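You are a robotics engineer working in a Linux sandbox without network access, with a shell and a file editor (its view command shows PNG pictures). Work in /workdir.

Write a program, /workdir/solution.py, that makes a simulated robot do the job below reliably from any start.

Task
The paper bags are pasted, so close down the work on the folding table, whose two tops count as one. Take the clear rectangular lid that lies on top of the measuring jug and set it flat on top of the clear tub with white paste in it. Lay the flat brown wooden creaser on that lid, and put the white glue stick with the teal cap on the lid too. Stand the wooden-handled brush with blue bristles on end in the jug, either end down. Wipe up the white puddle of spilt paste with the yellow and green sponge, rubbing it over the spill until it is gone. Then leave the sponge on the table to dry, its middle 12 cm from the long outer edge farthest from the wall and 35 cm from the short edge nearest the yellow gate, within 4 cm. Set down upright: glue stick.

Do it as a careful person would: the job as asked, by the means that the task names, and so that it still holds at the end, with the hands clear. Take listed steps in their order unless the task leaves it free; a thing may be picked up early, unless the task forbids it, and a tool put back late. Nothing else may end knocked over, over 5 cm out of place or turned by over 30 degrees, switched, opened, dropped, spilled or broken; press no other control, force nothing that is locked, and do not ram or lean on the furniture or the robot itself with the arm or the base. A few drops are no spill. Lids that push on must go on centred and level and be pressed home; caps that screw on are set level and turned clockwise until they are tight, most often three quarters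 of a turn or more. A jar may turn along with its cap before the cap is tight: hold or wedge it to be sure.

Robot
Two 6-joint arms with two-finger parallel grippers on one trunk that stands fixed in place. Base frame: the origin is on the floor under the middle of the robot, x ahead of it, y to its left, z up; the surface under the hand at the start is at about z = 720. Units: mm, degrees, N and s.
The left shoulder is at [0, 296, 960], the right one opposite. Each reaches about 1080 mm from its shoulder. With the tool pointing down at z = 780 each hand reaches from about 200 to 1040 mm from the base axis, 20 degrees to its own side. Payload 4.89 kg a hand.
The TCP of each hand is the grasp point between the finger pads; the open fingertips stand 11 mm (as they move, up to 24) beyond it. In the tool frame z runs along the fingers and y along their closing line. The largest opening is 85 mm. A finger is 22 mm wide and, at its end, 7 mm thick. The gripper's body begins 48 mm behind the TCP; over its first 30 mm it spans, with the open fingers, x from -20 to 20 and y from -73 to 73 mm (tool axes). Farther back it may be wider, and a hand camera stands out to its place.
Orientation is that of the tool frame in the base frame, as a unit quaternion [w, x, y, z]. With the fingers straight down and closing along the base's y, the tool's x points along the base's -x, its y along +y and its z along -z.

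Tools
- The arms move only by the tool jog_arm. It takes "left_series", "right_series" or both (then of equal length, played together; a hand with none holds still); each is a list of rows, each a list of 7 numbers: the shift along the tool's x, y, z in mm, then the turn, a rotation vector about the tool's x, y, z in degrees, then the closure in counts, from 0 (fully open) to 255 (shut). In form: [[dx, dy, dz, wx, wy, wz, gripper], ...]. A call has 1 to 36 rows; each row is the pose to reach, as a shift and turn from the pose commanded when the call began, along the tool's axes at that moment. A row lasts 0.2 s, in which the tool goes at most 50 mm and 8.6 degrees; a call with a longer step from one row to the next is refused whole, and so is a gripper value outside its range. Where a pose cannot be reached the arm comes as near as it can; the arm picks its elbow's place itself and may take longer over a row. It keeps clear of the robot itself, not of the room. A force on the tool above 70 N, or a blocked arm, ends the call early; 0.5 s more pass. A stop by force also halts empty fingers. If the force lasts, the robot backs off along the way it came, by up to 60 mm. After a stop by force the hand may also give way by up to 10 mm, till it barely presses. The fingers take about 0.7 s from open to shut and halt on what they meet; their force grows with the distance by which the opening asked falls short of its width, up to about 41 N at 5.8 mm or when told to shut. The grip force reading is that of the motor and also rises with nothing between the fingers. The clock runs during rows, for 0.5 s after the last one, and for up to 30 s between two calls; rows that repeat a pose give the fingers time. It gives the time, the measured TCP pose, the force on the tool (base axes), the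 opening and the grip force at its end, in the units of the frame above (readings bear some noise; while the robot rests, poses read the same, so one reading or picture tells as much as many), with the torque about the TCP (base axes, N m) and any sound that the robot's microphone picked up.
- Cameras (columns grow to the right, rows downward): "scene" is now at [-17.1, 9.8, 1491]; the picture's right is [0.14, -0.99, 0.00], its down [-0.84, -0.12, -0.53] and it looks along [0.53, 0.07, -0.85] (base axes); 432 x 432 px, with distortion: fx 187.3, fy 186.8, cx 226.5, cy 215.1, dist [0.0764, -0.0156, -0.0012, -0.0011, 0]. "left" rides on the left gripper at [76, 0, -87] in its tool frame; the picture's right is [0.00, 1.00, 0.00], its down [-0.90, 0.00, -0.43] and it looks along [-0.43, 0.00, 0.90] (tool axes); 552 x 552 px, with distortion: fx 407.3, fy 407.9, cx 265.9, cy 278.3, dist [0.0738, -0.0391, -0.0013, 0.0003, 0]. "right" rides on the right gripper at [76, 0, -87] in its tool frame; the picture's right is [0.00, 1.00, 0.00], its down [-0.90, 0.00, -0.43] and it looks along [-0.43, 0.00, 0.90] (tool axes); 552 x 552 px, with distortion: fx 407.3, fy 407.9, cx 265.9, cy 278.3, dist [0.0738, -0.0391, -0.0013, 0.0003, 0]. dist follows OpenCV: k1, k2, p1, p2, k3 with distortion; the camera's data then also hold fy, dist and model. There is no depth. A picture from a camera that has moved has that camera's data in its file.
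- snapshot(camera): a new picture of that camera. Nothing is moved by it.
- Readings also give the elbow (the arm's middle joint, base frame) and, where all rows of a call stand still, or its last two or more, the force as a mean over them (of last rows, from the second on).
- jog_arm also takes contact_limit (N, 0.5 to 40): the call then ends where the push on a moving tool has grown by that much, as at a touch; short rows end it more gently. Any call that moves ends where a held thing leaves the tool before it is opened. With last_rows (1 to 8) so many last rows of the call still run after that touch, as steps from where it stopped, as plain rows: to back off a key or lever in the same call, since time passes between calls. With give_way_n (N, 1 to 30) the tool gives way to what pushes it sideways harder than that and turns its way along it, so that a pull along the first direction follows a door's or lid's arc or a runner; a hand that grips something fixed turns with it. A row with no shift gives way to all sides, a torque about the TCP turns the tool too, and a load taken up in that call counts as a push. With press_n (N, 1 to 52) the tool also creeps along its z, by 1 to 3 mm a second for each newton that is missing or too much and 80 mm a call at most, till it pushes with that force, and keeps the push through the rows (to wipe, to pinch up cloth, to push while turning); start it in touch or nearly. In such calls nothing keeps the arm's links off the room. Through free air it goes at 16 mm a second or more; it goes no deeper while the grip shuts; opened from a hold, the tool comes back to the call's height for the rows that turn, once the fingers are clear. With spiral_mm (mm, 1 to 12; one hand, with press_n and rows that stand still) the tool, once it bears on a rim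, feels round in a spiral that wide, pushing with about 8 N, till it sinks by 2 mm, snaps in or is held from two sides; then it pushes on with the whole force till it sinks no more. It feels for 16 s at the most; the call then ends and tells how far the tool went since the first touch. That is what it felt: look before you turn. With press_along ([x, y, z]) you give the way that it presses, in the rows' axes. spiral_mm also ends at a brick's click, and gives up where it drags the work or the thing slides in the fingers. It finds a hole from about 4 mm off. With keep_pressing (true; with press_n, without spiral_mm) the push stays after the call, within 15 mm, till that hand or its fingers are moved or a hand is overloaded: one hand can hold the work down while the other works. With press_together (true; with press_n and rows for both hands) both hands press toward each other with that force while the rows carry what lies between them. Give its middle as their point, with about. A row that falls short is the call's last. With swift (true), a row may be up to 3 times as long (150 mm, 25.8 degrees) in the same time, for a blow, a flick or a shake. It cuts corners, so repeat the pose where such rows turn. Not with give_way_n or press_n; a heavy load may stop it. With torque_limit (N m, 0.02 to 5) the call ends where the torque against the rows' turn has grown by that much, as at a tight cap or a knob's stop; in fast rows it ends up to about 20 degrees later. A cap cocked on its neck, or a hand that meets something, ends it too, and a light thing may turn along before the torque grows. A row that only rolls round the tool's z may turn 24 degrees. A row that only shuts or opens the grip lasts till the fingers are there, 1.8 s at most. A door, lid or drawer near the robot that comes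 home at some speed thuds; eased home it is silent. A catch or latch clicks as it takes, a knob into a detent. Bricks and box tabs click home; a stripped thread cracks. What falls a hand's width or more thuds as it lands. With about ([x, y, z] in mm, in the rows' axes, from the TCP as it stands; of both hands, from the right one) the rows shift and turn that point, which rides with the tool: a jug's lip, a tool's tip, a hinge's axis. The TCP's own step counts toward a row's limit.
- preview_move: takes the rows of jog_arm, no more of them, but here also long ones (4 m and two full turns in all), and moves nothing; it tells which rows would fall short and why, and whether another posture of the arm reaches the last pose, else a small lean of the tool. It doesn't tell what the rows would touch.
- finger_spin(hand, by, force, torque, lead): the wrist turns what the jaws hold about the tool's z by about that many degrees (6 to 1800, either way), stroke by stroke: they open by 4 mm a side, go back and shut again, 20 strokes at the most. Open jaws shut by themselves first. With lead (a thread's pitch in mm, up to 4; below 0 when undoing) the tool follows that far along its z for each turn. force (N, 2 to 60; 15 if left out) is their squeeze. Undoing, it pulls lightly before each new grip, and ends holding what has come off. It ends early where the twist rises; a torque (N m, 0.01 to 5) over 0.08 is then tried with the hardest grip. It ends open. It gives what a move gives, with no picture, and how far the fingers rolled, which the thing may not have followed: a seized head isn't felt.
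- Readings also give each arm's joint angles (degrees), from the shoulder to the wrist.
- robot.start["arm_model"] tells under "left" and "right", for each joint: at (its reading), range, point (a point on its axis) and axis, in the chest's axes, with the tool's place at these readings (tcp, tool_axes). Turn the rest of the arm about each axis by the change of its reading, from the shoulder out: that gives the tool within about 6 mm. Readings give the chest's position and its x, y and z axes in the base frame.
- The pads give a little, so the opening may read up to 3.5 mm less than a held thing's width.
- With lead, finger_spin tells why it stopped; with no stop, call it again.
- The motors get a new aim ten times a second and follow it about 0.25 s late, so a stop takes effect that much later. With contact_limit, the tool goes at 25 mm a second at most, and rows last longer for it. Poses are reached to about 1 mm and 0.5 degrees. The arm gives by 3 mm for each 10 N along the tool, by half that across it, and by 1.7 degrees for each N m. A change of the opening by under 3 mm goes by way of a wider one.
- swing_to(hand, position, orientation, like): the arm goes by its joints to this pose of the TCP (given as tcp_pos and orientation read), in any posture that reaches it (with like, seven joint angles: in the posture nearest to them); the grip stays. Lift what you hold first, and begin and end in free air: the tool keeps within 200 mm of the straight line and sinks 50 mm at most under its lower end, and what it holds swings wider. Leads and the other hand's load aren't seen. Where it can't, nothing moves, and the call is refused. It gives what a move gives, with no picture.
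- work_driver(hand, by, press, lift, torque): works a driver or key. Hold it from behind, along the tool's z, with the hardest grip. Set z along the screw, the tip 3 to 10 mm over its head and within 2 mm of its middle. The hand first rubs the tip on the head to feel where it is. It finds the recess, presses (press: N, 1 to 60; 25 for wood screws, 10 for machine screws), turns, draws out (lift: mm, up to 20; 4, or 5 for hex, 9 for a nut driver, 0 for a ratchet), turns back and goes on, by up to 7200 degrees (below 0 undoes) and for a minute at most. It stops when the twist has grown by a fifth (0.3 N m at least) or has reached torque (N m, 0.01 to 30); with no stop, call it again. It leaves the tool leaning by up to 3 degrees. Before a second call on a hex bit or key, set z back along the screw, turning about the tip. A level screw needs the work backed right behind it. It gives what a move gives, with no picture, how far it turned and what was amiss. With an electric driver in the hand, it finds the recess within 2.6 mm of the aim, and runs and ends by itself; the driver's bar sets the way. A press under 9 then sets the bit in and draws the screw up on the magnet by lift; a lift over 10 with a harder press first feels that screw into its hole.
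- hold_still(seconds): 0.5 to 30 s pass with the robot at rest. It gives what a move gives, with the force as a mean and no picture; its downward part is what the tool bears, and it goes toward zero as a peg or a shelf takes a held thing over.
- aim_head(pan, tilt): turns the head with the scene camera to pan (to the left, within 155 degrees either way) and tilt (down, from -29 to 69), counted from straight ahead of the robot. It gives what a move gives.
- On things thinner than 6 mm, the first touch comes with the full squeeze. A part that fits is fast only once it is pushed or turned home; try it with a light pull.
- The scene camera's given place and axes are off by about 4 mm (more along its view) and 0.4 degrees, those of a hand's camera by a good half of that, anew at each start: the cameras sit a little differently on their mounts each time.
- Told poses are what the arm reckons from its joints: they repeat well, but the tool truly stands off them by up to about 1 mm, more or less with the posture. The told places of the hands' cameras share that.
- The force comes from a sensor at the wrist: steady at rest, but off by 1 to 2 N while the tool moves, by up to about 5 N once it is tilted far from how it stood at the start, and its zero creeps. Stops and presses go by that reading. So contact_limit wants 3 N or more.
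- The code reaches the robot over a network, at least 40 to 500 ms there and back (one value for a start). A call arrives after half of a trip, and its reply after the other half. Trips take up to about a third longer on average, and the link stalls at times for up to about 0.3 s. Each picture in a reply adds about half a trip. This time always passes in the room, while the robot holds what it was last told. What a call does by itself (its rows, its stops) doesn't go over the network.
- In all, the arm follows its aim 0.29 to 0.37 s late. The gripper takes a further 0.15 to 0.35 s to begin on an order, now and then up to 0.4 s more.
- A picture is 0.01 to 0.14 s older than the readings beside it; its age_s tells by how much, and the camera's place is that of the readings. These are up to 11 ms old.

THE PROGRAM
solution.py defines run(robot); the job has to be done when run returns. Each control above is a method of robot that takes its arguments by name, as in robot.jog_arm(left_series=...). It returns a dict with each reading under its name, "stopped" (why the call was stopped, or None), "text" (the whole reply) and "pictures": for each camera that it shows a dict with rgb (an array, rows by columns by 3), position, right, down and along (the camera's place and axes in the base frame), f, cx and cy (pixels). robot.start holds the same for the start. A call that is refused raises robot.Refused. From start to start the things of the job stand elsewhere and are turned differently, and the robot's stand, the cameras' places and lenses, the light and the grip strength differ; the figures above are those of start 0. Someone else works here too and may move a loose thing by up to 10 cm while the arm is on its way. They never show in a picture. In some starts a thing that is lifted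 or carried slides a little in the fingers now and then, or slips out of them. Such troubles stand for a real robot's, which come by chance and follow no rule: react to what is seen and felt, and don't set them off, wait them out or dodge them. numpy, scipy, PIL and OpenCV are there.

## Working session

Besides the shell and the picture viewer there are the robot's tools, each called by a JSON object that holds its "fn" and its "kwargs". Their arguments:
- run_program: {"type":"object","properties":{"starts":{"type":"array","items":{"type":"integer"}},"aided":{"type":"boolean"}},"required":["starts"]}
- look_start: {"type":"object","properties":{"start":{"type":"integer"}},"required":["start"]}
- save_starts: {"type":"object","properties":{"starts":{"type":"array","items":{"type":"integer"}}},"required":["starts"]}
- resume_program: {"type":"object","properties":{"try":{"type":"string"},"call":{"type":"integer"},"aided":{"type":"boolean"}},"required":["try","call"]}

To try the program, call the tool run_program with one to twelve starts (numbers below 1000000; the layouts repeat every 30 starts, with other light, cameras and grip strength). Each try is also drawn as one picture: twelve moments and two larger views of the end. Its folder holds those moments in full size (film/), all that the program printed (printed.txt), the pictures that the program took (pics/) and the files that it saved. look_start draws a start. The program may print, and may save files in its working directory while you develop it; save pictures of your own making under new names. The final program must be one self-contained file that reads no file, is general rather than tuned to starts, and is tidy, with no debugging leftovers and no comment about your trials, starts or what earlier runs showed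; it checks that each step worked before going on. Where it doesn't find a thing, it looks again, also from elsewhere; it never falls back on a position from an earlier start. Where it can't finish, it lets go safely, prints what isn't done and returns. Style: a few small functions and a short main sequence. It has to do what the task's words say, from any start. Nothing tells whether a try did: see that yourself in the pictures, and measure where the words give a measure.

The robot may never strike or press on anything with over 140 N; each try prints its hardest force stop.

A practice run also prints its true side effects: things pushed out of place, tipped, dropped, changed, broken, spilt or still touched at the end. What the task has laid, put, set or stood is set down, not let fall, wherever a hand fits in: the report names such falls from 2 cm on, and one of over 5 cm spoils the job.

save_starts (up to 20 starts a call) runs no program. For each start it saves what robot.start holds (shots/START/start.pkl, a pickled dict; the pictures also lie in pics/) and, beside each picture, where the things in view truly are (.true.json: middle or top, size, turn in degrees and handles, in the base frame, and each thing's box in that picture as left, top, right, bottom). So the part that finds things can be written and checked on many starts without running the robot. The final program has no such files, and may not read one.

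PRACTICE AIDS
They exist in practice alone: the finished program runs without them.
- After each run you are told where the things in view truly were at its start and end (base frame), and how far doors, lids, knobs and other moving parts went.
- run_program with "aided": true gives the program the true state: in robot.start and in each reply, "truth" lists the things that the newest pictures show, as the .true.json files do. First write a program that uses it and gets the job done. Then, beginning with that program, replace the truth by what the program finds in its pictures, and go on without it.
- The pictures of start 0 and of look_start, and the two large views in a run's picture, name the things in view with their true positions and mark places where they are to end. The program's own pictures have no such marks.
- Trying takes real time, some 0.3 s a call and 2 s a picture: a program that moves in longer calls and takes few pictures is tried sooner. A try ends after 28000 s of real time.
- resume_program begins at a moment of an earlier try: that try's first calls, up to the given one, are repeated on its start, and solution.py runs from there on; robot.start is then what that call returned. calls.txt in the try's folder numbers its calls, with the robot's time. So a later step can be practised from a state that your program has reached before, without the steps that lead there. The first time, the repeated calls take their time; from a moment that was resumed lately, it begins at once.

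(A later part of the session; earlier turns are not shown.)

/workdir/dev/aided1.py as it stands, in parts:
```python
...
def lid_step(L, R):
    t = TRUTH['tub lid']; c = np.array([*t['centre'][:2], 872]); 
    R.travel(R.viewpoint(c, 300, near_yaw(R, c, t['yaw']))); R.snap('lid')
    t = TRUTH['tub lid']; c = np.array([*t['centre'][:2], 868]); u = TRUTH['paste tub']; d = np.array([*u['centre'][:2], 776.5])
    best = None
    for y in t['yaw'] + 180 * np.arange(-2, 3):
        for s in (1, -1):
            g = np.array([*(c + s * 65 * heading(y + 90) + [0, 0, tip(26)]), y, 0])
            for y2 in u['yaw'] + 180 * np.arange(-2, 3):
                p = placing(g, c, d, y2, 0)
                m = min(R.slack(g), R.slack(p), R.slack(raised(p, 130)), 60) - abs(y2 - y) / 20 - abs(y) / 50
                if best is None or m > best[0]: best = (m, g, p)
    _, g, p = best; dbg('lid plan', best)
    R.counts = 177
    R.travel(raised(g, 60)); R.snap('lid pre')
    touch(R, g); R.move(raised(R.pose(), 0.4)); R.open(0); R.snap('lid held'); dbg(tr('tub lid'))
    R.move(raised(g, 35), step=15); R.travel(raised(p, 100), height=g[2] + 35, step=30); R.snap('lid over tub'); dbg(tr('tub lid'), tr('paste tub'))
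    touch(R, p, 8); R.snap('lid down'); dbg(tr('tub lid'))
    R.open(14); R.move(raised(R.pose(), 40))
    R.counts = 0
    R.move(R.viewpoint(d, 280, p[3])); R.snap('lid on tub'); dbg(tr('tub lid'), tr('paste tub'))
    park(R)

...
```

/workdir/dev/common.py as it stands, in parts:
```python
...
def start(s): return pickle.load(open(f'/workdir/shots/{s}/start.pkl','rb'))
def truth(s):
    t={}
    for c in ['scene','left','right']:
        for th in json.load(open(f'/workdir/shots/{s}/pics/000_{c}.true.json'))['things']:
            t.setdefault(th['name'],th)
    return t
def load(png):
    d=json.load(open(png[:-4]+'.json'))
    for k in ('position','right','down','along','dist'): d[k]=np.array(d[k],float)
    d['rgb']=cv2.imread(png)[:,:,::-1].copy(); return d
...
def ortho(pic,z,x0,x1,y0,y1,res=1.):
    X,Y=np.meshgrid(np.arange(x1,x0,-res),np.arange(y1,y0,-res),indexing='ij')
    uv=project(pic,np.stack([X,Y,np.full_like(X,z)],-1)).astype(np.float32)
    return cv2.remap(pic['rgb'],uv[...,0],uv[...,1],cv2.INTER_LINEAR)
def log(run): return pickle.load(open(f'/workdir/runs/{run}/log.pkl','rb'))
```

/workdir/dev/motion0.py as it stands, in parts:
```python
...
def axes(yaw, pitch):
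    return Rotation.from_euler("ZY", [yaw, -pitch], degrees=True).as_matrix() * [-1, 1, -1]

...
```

View /workdir/dev/a.png

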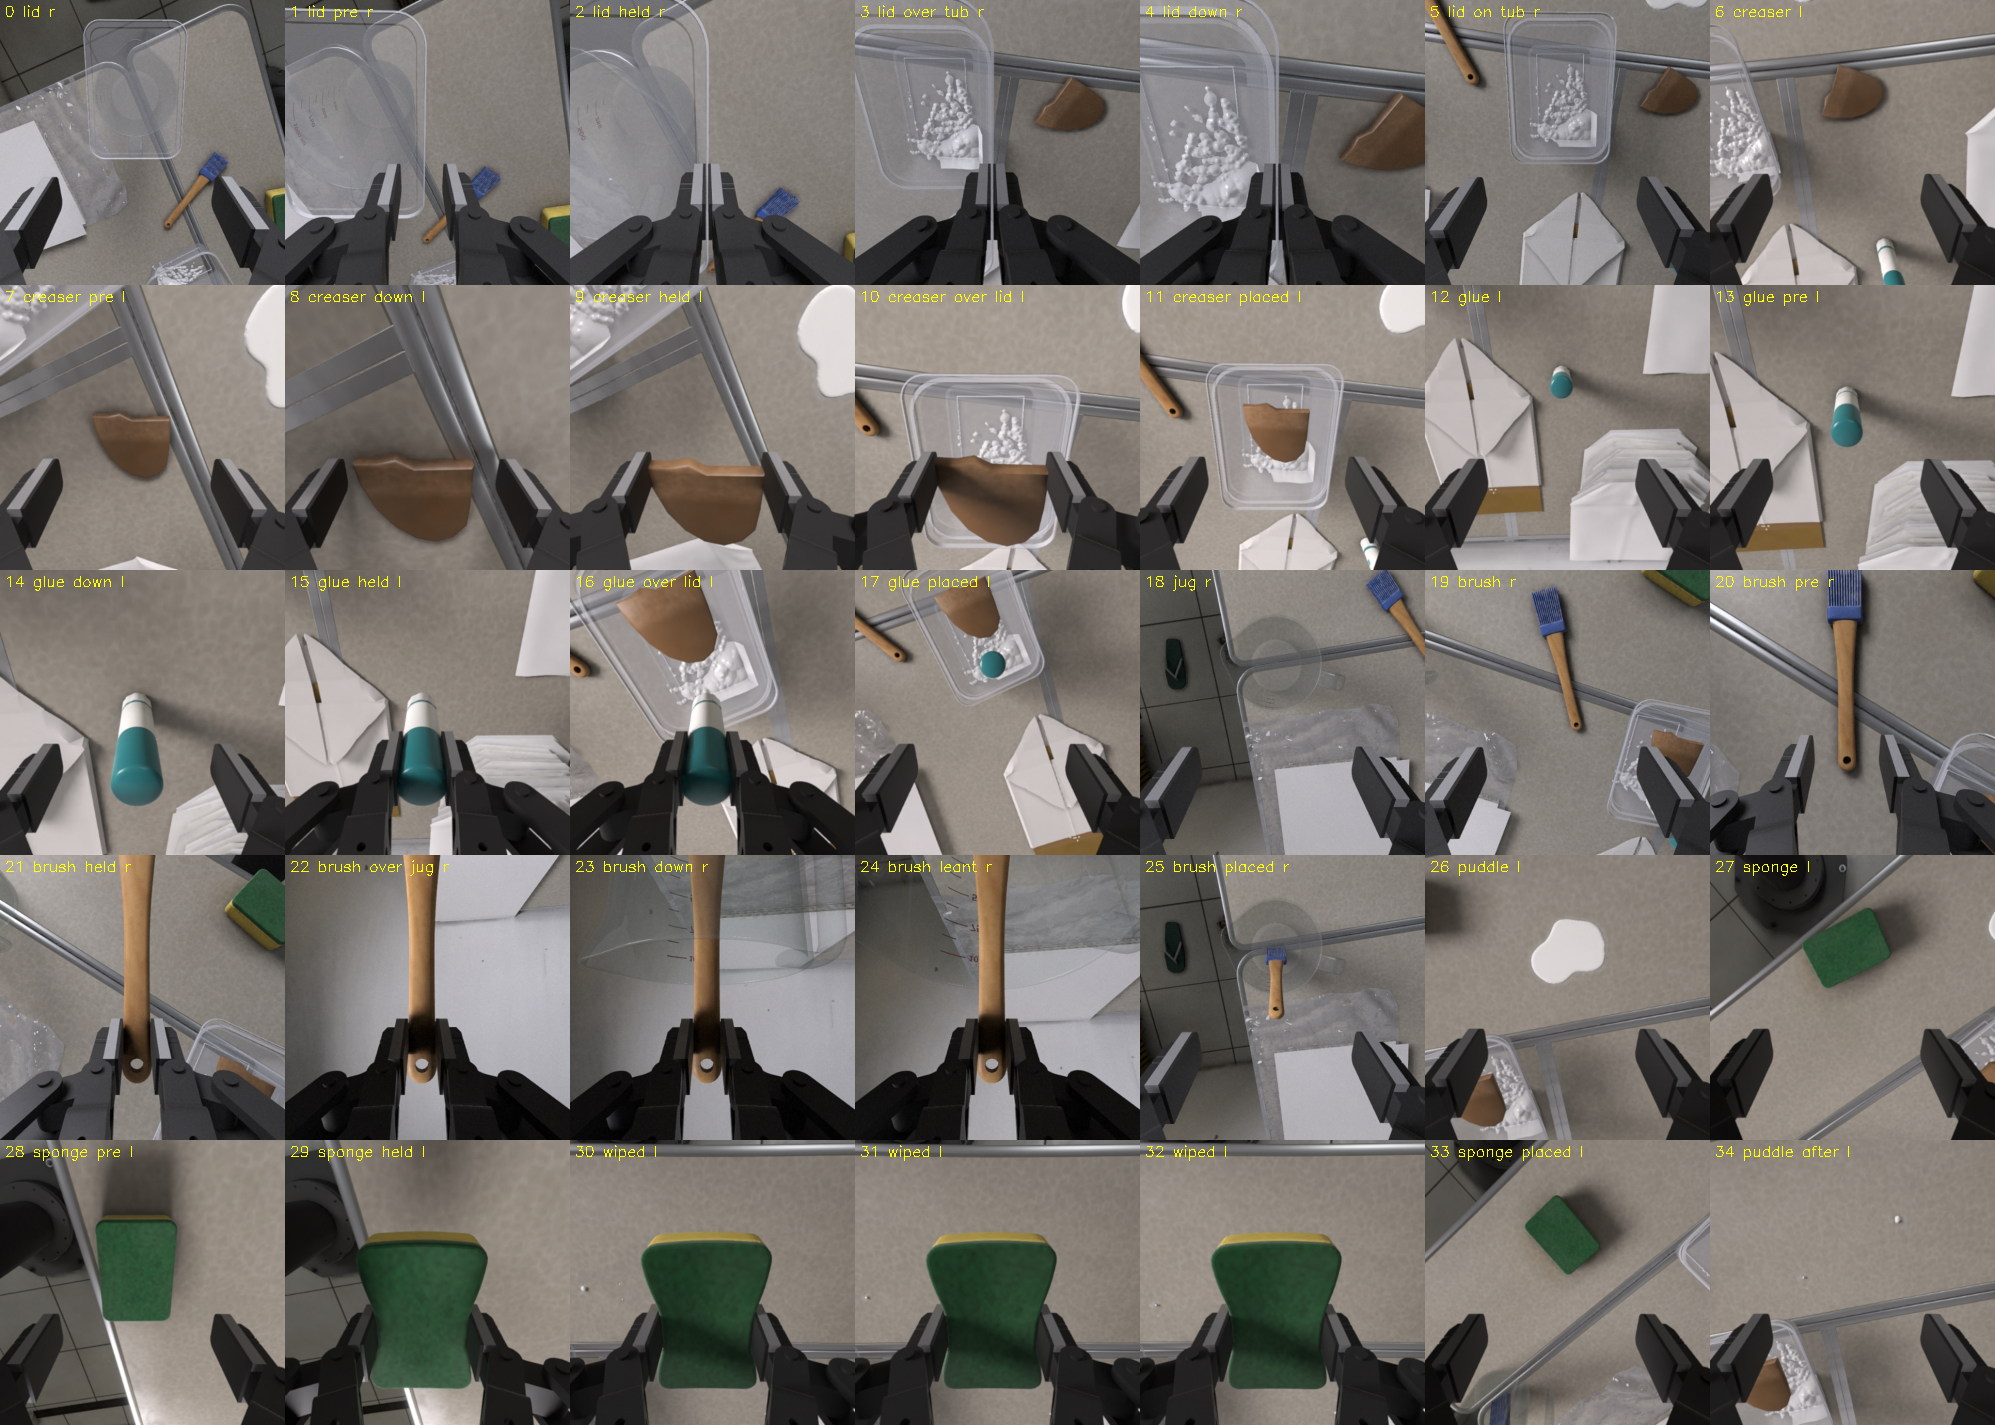

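```bash
cd /workdir/dev; cat > p1.py <<'E'
import numpy as np, cv2
from scipy import fft, ndimage, optimize
class View:
    def __init__(self, picture):
        self.eye = np.asarray(picture["position"], float)
        self.axes = np.array([picture[k] for k in ("right", "down", "along")], float)
        self.lens = np.array([[picture["f"], 0, picture["cx"]], [0, picture["fy"], picture["cy"]], [0, 0, 1]])
        self.dist = np.asarray(picture["dist"], float)
        self.tone = np.log(cv2.GaussianBlur(picture["rgb"].astype(np.float32), (0, 0), 0.6) + 8)
    def pixels(self, points):
        d = (np.asarray(points, float) - self.eye) @ self.axes.T
        x, y = np.moveaxis(np.clip(d[..., :2] / np.maximum(d[..., 2:], 1e-3), -0.9, 0.9), -1, 0)
        k1, k2, p1, p2, k3 = self.dist
        r = x * x + y * y
        g = 1 + r * (k1 + r * (k2 + r * k3))
        bent = np.stack([x * g + 2 * p1 * x * y + p2 * (r + 2 * x * x), y * g + p1 * (r + 2 * y * y) + 2 * p2 * x * y], -1)
        return (bent * np.diag(self.lens)[:2] + self.lens[:2, 2]).astype(np.float32)
    def points(self, pixels, z):
        flat = cv2.undistortPoints(np.asarray(pixels, float).reshape(-1, 1, 2), self.lens, self.dist)[:, 0]
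        rays = np.c_[flat, np.ones(len(flat))] @ self.axes
        return self.eye[:2] + rays[:, :2] * (z - self.eye[2]) / np.minimum(rays[:, 2:], -0.05)
    def plan(self, centre, half, z):
        steps = np.arange(-half, half, 1.0)
        x, y = np.meshgrid(centre[0] + steps, centre[1] + steps, indexing="ij")
        return cv2.remap(self.tone, self.pixels(np.stack([x, y, np.full_like(x, z)], -1)), None, cv2.INTER_LINEAR, borderValue=(np.nan,) * 3)

def rounded(length, width, radius):
    a = np.radians(np.arange(0.5, 360))
    ring = radius * np.exp(1j * a) + (length / 2 - radius) * np.sign(np.cos(a)) + 1j * (width / 2 - radius) * np.sign(np.sin(a))
    ring = np.r_[ring, ring[0]]
    run = np.r_[0, np.cumsum(abs(np.diff(ring)))]
    return np.interp(np.arange(0, run[-1], 2.0), run, ring)

P = dict(fg=0.01, fc=0.006, sig=0.8, blur=1.0)
def edges(view, centre, half, z):
    tone = cv2.GaussianBlur(view.plan(centre, half, z), (0, 0), P['sig'])
    field, power = 0, 1
    for channel in (tone.mean(2) / P['fg'], (tone[..., 2] - tone[..., 0]) / P['fc']):
        gx, gy = np.gradient(channel)
        slope = np.nan_to_num(gx + 1j * gy)
        field, power = field + slope ** 2, power + abs(slope) ** 2
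    return ndimage.gaussian_filter(field, P['blur']) / ndimage.gaussian_filter(power, P['blur'])

def score_map(field, ring, yaws):
    coarse = ndimage.gaussian_filter(field, 1.2)[::2, ::2]
    spectrum = fft.fft2(coarse)
    normal = -np.gradient(ring) ** 2; normal /= abs(normal)
    best = np.full(coarse.shape, -1.0); arg = np.zeros(coarse.shape)
    for yaw in yaws:
        t = np.exp(1j * np.radians(yaw)); at = ring * t / 2
        stamp = np.zeros(coarse.shape, np.complex64)
        np.add.at(stamp, (np.rint(at.real).astype(int), np.rint(at.imag).astype(int)), normal * t * t / len(ring))
        s = fft.ifft2(spectrum * fft.fft2(stamp).conj()).real
        arg[s > best] = yaw; best = np.maximum(best, s)
    return best, arg
def refine(field, ring, x0):
    normal = -np.gradient(ring) ** 2; normal /= abs(normal)
    def cost(q):
        t = np.exp(1j * np.radians(q[2])); at = ring * t + q[0] + 1j * q[1]
        return -np.mean((ndimage.map_coordinates(field, [at.real, at.imag], order=1) * (normal * t * t).conj()).real)
    r = optimize.minimize(cost, x0, method='Nelder-Mead', options=dict(initial_simplex=np.vstack([x0, x0 + np.eye(3)]), xatol=0.05, fatol=1e-3))
    return r.x, -r.fun
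E
cat > t1.py <<'E'
from common import *
from p1 import *
import sys,time
# fit the outline sizes on close-ups
for name,z,dims in (('tub lid',871.5,(182,132,18)),('paste tub',773,(169,124,24))):
    data=[]
    for s in range(12):
        for e in log(f'008_start{s}'):
            if e['tag']==name:
                t=e['truth'][name]; data.append((edges(View(e['pic']),t['centre'],128,z),t))
    def tot(d,pr=False):
        o=[refine(f,rounded(*d),np.array([128,128,t['yaw']])) for f,t in data]
        if pr:
            for (x,s),(f,t) in zip(o,data): print(np.round(x-[128,128,t['yaw']],1),round(s,2))
        return -np.mean([s for x,s in o])
    r=optimize.minimize(tot,dims,method='Nelder-Mead',options=dict(initial_simplex=np.vstack([dims,dims+2*np.eye(3)]),xatol=0.2,fatol=1e-3))
    print(name,r.x,r.fun); tot(r.x,True)
    if name=='tub lid': ims=[abs(f) for f,t in data[:6]]
    else: ims+=[abs(f) for f,t in data[:6]]
cv2.imwrite('a.png',np.vstack([np.hstack(ims[:6]),np.hstack(ims[6:])])*255)
E
time python3 t1.py
```

```text
tub lid [182.26006254 133.94144542  21.24170404] -0.8941326304425513
[-0.2 -3.  -0.6] 0.87
[ 1.1 -1.9  0.2] 0.92
[ 2.1 -1.7  0.5] 0.9
[-0.7 -0.2  0.2] 0.91
[-1.7  1.5 -0. ] 0.87
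[-0.2 -0.1  0.1] 0.9
[-1.7  0.6  0.1] 0.92
[1.9 1.1 1.1] 0.89
[-2.6 -1.8 -0.4] 0.9
[-4.  -1.  -0.4] 0.9
[-1.6  2.8  0.8] 0.9
[ 2.1 -2.1  0.4] 0.86
paste tub [172.36343005 126.78855358  29.32982421] -0.9636080331739927
[-1.4 -1.3  0.6] 0.96
[ 2.6 -0.9  0.6] 0.97
[ 3.2  2.  -0.4] 0.97
[ 0.4  1.  -0.2] 0.95
[-0.7  3.2 -0.3] 0.97
[0.3 0.5 0.3] 0.96
[ 0.1 -0.4 -0.6] 0.97
[ 1.9 -4.3  0.1] 0.96
[-1.9  2.3 -0.9] 0.96
[ 2.   0.2 -0.6] 0.97
[ 0.6 -0.8  0.3] 0.97
[ 3.1 -1.  -0.1] 0.97[ WARN:0@7.257] global loadsave.cpp:1063 imwrite_ Unsupported depth image for selected encoder is fallbacked to CV_8U.

real	0m7.634s
user	0m7.320s
sys	0m0.270s
```

View /workdir/dev/a.png

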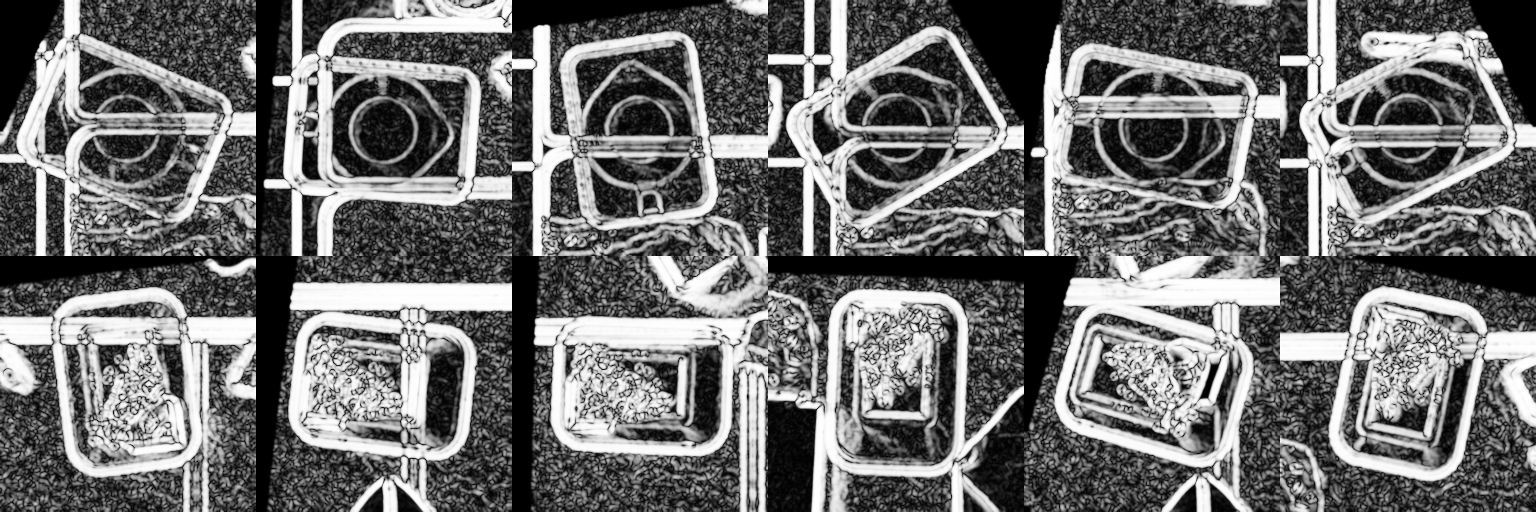

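```bash
cd /workdir/dev; cat >> p1.py <<'E'
def ridge(view, ring, z, x0, gap=3.0, sat=0.05):
    normal = np.gradient(ring) * 1j; normal /= abs(normal)
    bands = ring + gap * np.array([[0], [1], [-1]]) * normal
    blue = view.tone[..., 2]
    def cost(q):
        at = bands * np.exp(1j * np.radians(q[2])) + q[0] + 1j * q[1]
        uv = view.pixels(np.stack([at.real, at.imag, np.full(at.shape, z)], -1))
        on, a, b = ndimage.map_coordinates(blue, [uv[..., 1], uv[..., 0]], order=1, cval=np.nan)
        return -np.mean(np.nan_to_num(np.tanh((on - a) / sat) + np.tanh((on - b) / sat))) / 2
    r = optimize.minimize(cost, x0, method='Nelder-Mead', options=dict(initial_simplex=np.vstack([x0, x0 + np.eye(3)*1.5]), xatol=0.05, fatol=1e-3))
    return r.x, -r.fun
E
cat > t2.py <<'E'
from common import *
from p1 import *
import sys,time
for name,z,dims,gap in (('tub lid',871.5,(181,131,20),3),('paste tub',773,(169,124,27),4)):
    data=[]
    for s in range(12):
        for e in log(f'008_start{s}'):
            if e['tag']==name:
                t=e['truth'][name]; v=View(e['pic'])
                x,sc=refine(edges(v,t['centre'],128,z),rounded(*dims),np.array([128,128,t['yaw']]))
                data.append((v,t,x+[t['centre'][0]-128,t['centre'][1]-128,0]))
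    def tot(d,pr=False):
        o=[ridge(v,rounded(*d),z,x,gap) for v,t,x in data]
        if pr:
            for (x,s),(f,t,_) in zip(o,data): print(np.round(x-[*t['centre'][:2],t['yaw']],1),round(s,2),end=' ')
        return -np.mean([s for x,s in o])
    r=optimize.minimize(tot,dims,method='Nelder-Mead',options=dict(initial_simplex=np.vstack([dims,dims+2*np.eye(3)]),xatol=0.2,fatol=1e-3))
    print(name,r.x,r.fun); tot(r.x,True); print()
    ring=rounded(*r.x)
    for s in range(12):
        o=f'{s}: '
        for i in ((1,) if name=='tub lid' else (3,4)):
            e=log(f'008_start{s}')[i]; v=View(e['pic']); t=e['truth'][name]
            c=v.points([[266,220]],z)[0]; half=384
            t0=time.time(); f=edges(v,c,half,z); best,arg=score_map(f,ring,np.arange(0,180,3)); dt=time.time()-t0
            for k in range(3):
                ij=np.unravel_index(best.argmax(),best.shape); p=c-half+2*np.array(ij)
                x,sc=ridge(v,ring,z,np.array([*p,arg[ij]]),gap)
                o+=f' [{best[ij]:.2f} r{sc:.2f} d{np.hypot(*(x[:2]-t["centre"][:2])):.0f}]'
                best[max(ij[0]-12,0):ij[0]+12,max(ij[1]-12,0):ij[1]+12]=-1
            o+=f' {dt:.1f}s |'
        print(o)
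E
time python3 t2.py
```

```text
tub lid [178.74614912 132.5012741   21.28636784] -0.8261824200550715
[ 0.7 -0.9 -0.3] 0.81 [ 1.6 -2.8  0.4] 0.95 [ 1.7 -2.3  0.5] 0.86 [-2.9  2.3 -0.2] 0.85 [-1.9  4.5 -0.1] 0.78 [-1.3  2.1 -0.2] 0.78 [-1.9  0.7  0.3] 0.64 [1.5 3.3 0.1] 0.79 [-2.6  0.1 -0.5] 0.83 [-3.6 -2.  -0.5] 0.91 [-2.1  5.2  0.5] 0.89 [ 2.5 -3.2 -0. ] 0.83 
0:  [0.81 r0.86 d5] [0.63 r0.18 d191] [0.61 r0.35 d206] 0.5s |
1:  [0.88 r0.82 d3] [0.78 r0.35 d186] [0.70 r0.23 d197] 0.4s |
2:  [0.84 r0.85 d3] [0.70 r0.32 d261] [0.68 r0.34 d268] 0.4s |
3:  [0.87 r0.93 d0] [0.71 r0.12 d231] [0.62 r0.25 d234] 0.4s |
4:  [0.83 r0.29 d301] [0.75 r0.63 d3] [0.72 r0.14 d303] 0.4s |
5:  [0.89 r0.78 d3] [0.68 r0.25 d226] [0.66 r0.29 d234] 0.4s |
6:  [0.87 r0.53 d4] [0.71 r0.24 d214] [0.66 r0.26 d230] 0.4s |
7:  [0.84 r0.22 d435] [0.71 r0.12 d448] [0.68 r0.16 d469] 0.4s |
8:  [0.79 r0.23 d424] [0.72 r0.21 d435] [0.68 r0.24 d460] 0.4s |
9:  [0.86 r0.58 d4] [0.61 r0.31 d214] [0.60 r0.05 d173] 0.3s |
10:  [0.83 r0.86 d3] [0.59 r0.32 d199] [0.53 r0.11 d265] 0.5s |
11:  [0.86 r0.96 d5] [0.61 r0.05 d202] [0.54 r0.39 d258] 0.4s |
paste tub [172.02502702 127.32549314  29.61958294] -0.9904528011878332
[-2.3 -2.   0.2] 1.0 [ 1.2 -3.4  0.6] 1.0 [ 1.7  1.1 -0.4] 0.98 [-1.4 -0.2  0.2] 1.0 [-1.5  0.9  0.3] 1.0 [-0.9  0.1  0.1] 1.0 [-0.9 -1.6 -0.4] 1.0 [ 3.1 -3.6 -0.6] 0.94 [-2.5  0.1 -1.3] 0.99 [ 0.9 -1.  -0.2] 1.0 [-0.8 -3.1  0.7] 1.0 [ 2.4 -1.5 -0. ] 0.98 
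0:  [0.93 r0.99 d6] [0.54 r0.34 d23] [0.52 r0.21 d141] 0.4s | [0.92 r1.00 d6] [0.54 r0.44 d21] [0.48 r0.20 d325] 0.4s |
1:  [0.91 r0.96 d3] [0.60 r0.53 d29] [0.47 r0.21 d430] 0.4s | [0.93 r0.96 d5] [0.64 r0.32 d37] [0.53 r0.50 d30] 0.4s |
2:  [0.89 r0.96 d6] [0.52 r0.37 d38] [0.45 r0.16 d26] 0.3s | [0.96 r0.99 d3] [0.53 r0.43 d22] [0.52 r0.38 d47] 0.5s |
3:  [0.47 r0.12 d168] [0.47 r0.25 d501] [0.46 r0.27 d362] 0.4s | [0.87 r0.96 d3] [0.52 r0.22 d190] [0.50 r0.43 d175] 0.3s |
4:  [0.89 r0.84 d6] [0.52 r0.16 d58] [0.49 r0.21 d432] 0.4s | [0.95 r1.00 d1] [0.55 r0.36 d28] [0.53 r0.46 d337] 0.4s |
5:  [0.93 r0.96 d3] [0.44 r0.10 d350] [0.42 r0.35 d500] 0.4s | [0.95 r1.00 d1] [0.49 r0.32 d298] [0.47 r0.28 d397] 0.4s |
6:  [0.63 r0.74 d7] [0.60 r0.19 d299] [0.50 r0.28 d346] 0.4s | [0.94 r0.99 d2] [0.51 r0.23 d280] [0.50 r0.12 d246] 0.4s |
7:  [0.87 r0.94 d2] [0.57 r0.33 d217] [0.47 r0.22 d447] 0.4s | [0.90 r0.97 d5] [0.59 r0.59 d193] [0.55 r0.57 d289] 0.5s |
8:  [0.82 r0.92 d5] [0.47 r0.20 d258] [0.47 r0.21 d446] 0.4s | [0.92 r0.99 d2] [0.60 r0.41 d213] [0.57 r0.36 d304] 0.4s |
9:  [0.95 r0.99 d5] [0.47 r0.07 d168] [0.47 r0.27 d222] 0.4s | [0.95 r1.00 d3] [0.58 r0.29 d299] [0.49 r0.21 d353] 0.5s |
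10:  [0.86 r0.96 d1] [0.52 r0.49 d32] [0.46 r0.27 d40] 0.3s | [0.94 r1.00 d4] [0.49 r0.14 d166] [0.48 r0.39 d40] 0.3s |
11:  [0.86 r0.83 d2] [0.49 r0.32 d28] [0.44 r0.22 d227] 0.3s | [0.91 r0.98 d6] [0.49 r0.06 d158] [0.48 r0.27 d197] 0.3s |
real	0m34.473s
user	0m33.616s
sys	0m1.263s
```

```bash
cd /workdir
cd dev; cat > t3.py <<'E'
from common import *
from p1 import *
from collections import defaultdict
S=defaultdict(list)
def hd(y): return np.array([np.cos(np.radians(y)),np.sin(np.radians(y)),0])
for s in range(30):
    d=start(s); t=truth(s)
    for c in ('left','right'):
        v=View(d['pictures'][c]); tb=np.array(t['folding table']['top'])
        b=t['paste brush']; bc=np.array(b['centre'])
        pts={'creaser':t['wooden creaser']['centre'],'cap':np.array(t['glue stick']['centre'])+[0,0,35],'gluebody':np.array(t['glue stick']['centre'])+[0,0,-15],'green':np.array(t['sponge']['centre'])+[0,0,16],
             'wood':bc+10*hd(b['yaw']),'ferrule':bc+57*hd(b['yaw'])+[0,0,4],'bristle':bc+85*hd(b['yaw']),'puddle':tb+[-286,52,0],'card':tb+[350,-26,2],'table':tb+[-380,140,0],'table2':tb+[-130,-330,0]}
        for k,p in pts.items():
            u,w=v.pixels(p)
            if 5<u<546 and 5<w<546 and (w<335 or abs(u-266)<120):
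                S[k].append(v.tone[int(w)-1:int(w)+3,int(u)-1:int(u)+3].reshape(-1,3).mean(0))
for k,a in S.items():
    a=np.array(a); f=lambda x:np.round(np.percentile(x,[0,10,50,90,100]),2)
    print(f'{k:9s}',len(a),'G',np.round(np.exp(np.percentile(a[:,1],[0,50,100]))-8),'R-G',f(a[:,0]-a[:,1]),'B-G',f(a[:,2]-a[:,1]))
L=log('009_start0'); ims=[]
for i,z,n in ((19,726,'paste brush'),(20,726,'paste brush'),(18,865,'measuring jug'),(34,720,None)):
    e=L[i]; c=e['truth'][n]['centre'] if n else [475,202]
    ims.append(ortho(e['pic'],z,c[0]-125,c[0]+125,c[1]-125,c[1]+125,0.5))
e=log('008_start4')[1]; ims.append(ortho(e['pic'],720,360,660,-430,-130,0.6))
ims.append(L[13]['pic']['rgb'][:500,:500])
cv2.imwrite('a.png',np.vstack([np.hstack(ims[:3]),np.hstack(ims[3:])])[:,:,::-1])
v=View(L[13]['pic']); print([ (z,np.round(v.pixels([854-12,260,z]))) for z in (720,760,770,780,817)])
E
python3 t3.py
```

```text
creaser   29 G [ 54.  76. 122.] R-G [0.23 0.25 0.27 0.3  0.32] B-G [-0.39 -0.37 -0.32 -0.28 -0.28]
gluebody  27 G [ 91. 184. 251.] R-G [-0.41 -0.13 -0.01  0.04  0.06] B-G [-0.09 -0.07 -0.04 -0.01  0.01]
green     36 G [ 57.  82. 109.] R-G [-0.65 -0.56 -0.52 -0.48 -0.47] B-G [-0.46 -0.44 -0.4  -0.36 -0.34]
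wood      36 G [ 87. 121. 156.] R-G [0.19 0.25 0.29 0.32 0.33] B-G [-0.52 -0.49 -0.44 -0.41 -0.39]
ferrule   37 G [ 53.  80. 120.] R-G [-0.27 -0.23 -0.19 -0.13 -0.08] B-G [0.28 0.31 0.39 0.43 0.48]
bristle   36 G [50. 71. 93.] R-G [-0.24 -0.19 -0.15 -0.09 -0.08] B-G [0.26 0.29 0.34 0.38 0.4 ]
puddle    29 G [154. 204. 255.] R-G [-0.02 -0.01  0.02  0.04  0.05] B-G [-0.07 -0.06 -0.03  0.01  0.02]
card      29 G [ 70.  99. 132.] R-G [0.07 0.11 0.19 0.25 0.26] B-G [-0.57 -0.53 -0.41 -0.2  -0.09]
table     22 G [ 89. 132. 168.] R-G [0.02 0.02 0.05 0.08 0.09] B-G [-0.13 -0.12 -0.09 -0.05 -0.03]
table2    43 G [100. 132. 180.] R-G [-0.07 -0.    0.04  0.08  0.09] B-G [-0.13 -0.12 -0.07 -0.02  0.01]
cap       25 G [ 73. 120. 141.] R-G [-0.77 -0.75 -0.71 -0.68 -0.58] B-G [-0.04 -0.03  0.01  0.05  0.06]
[(720, array([268., 200.], dtype=float32)), (760, array([268., 221.], dtype=float32)), (770, array([268., 227.], dtype=float32)), (780, array([268., 234.], dtype=float32)), (817, array([268., 266.], dtype=float32))]
```

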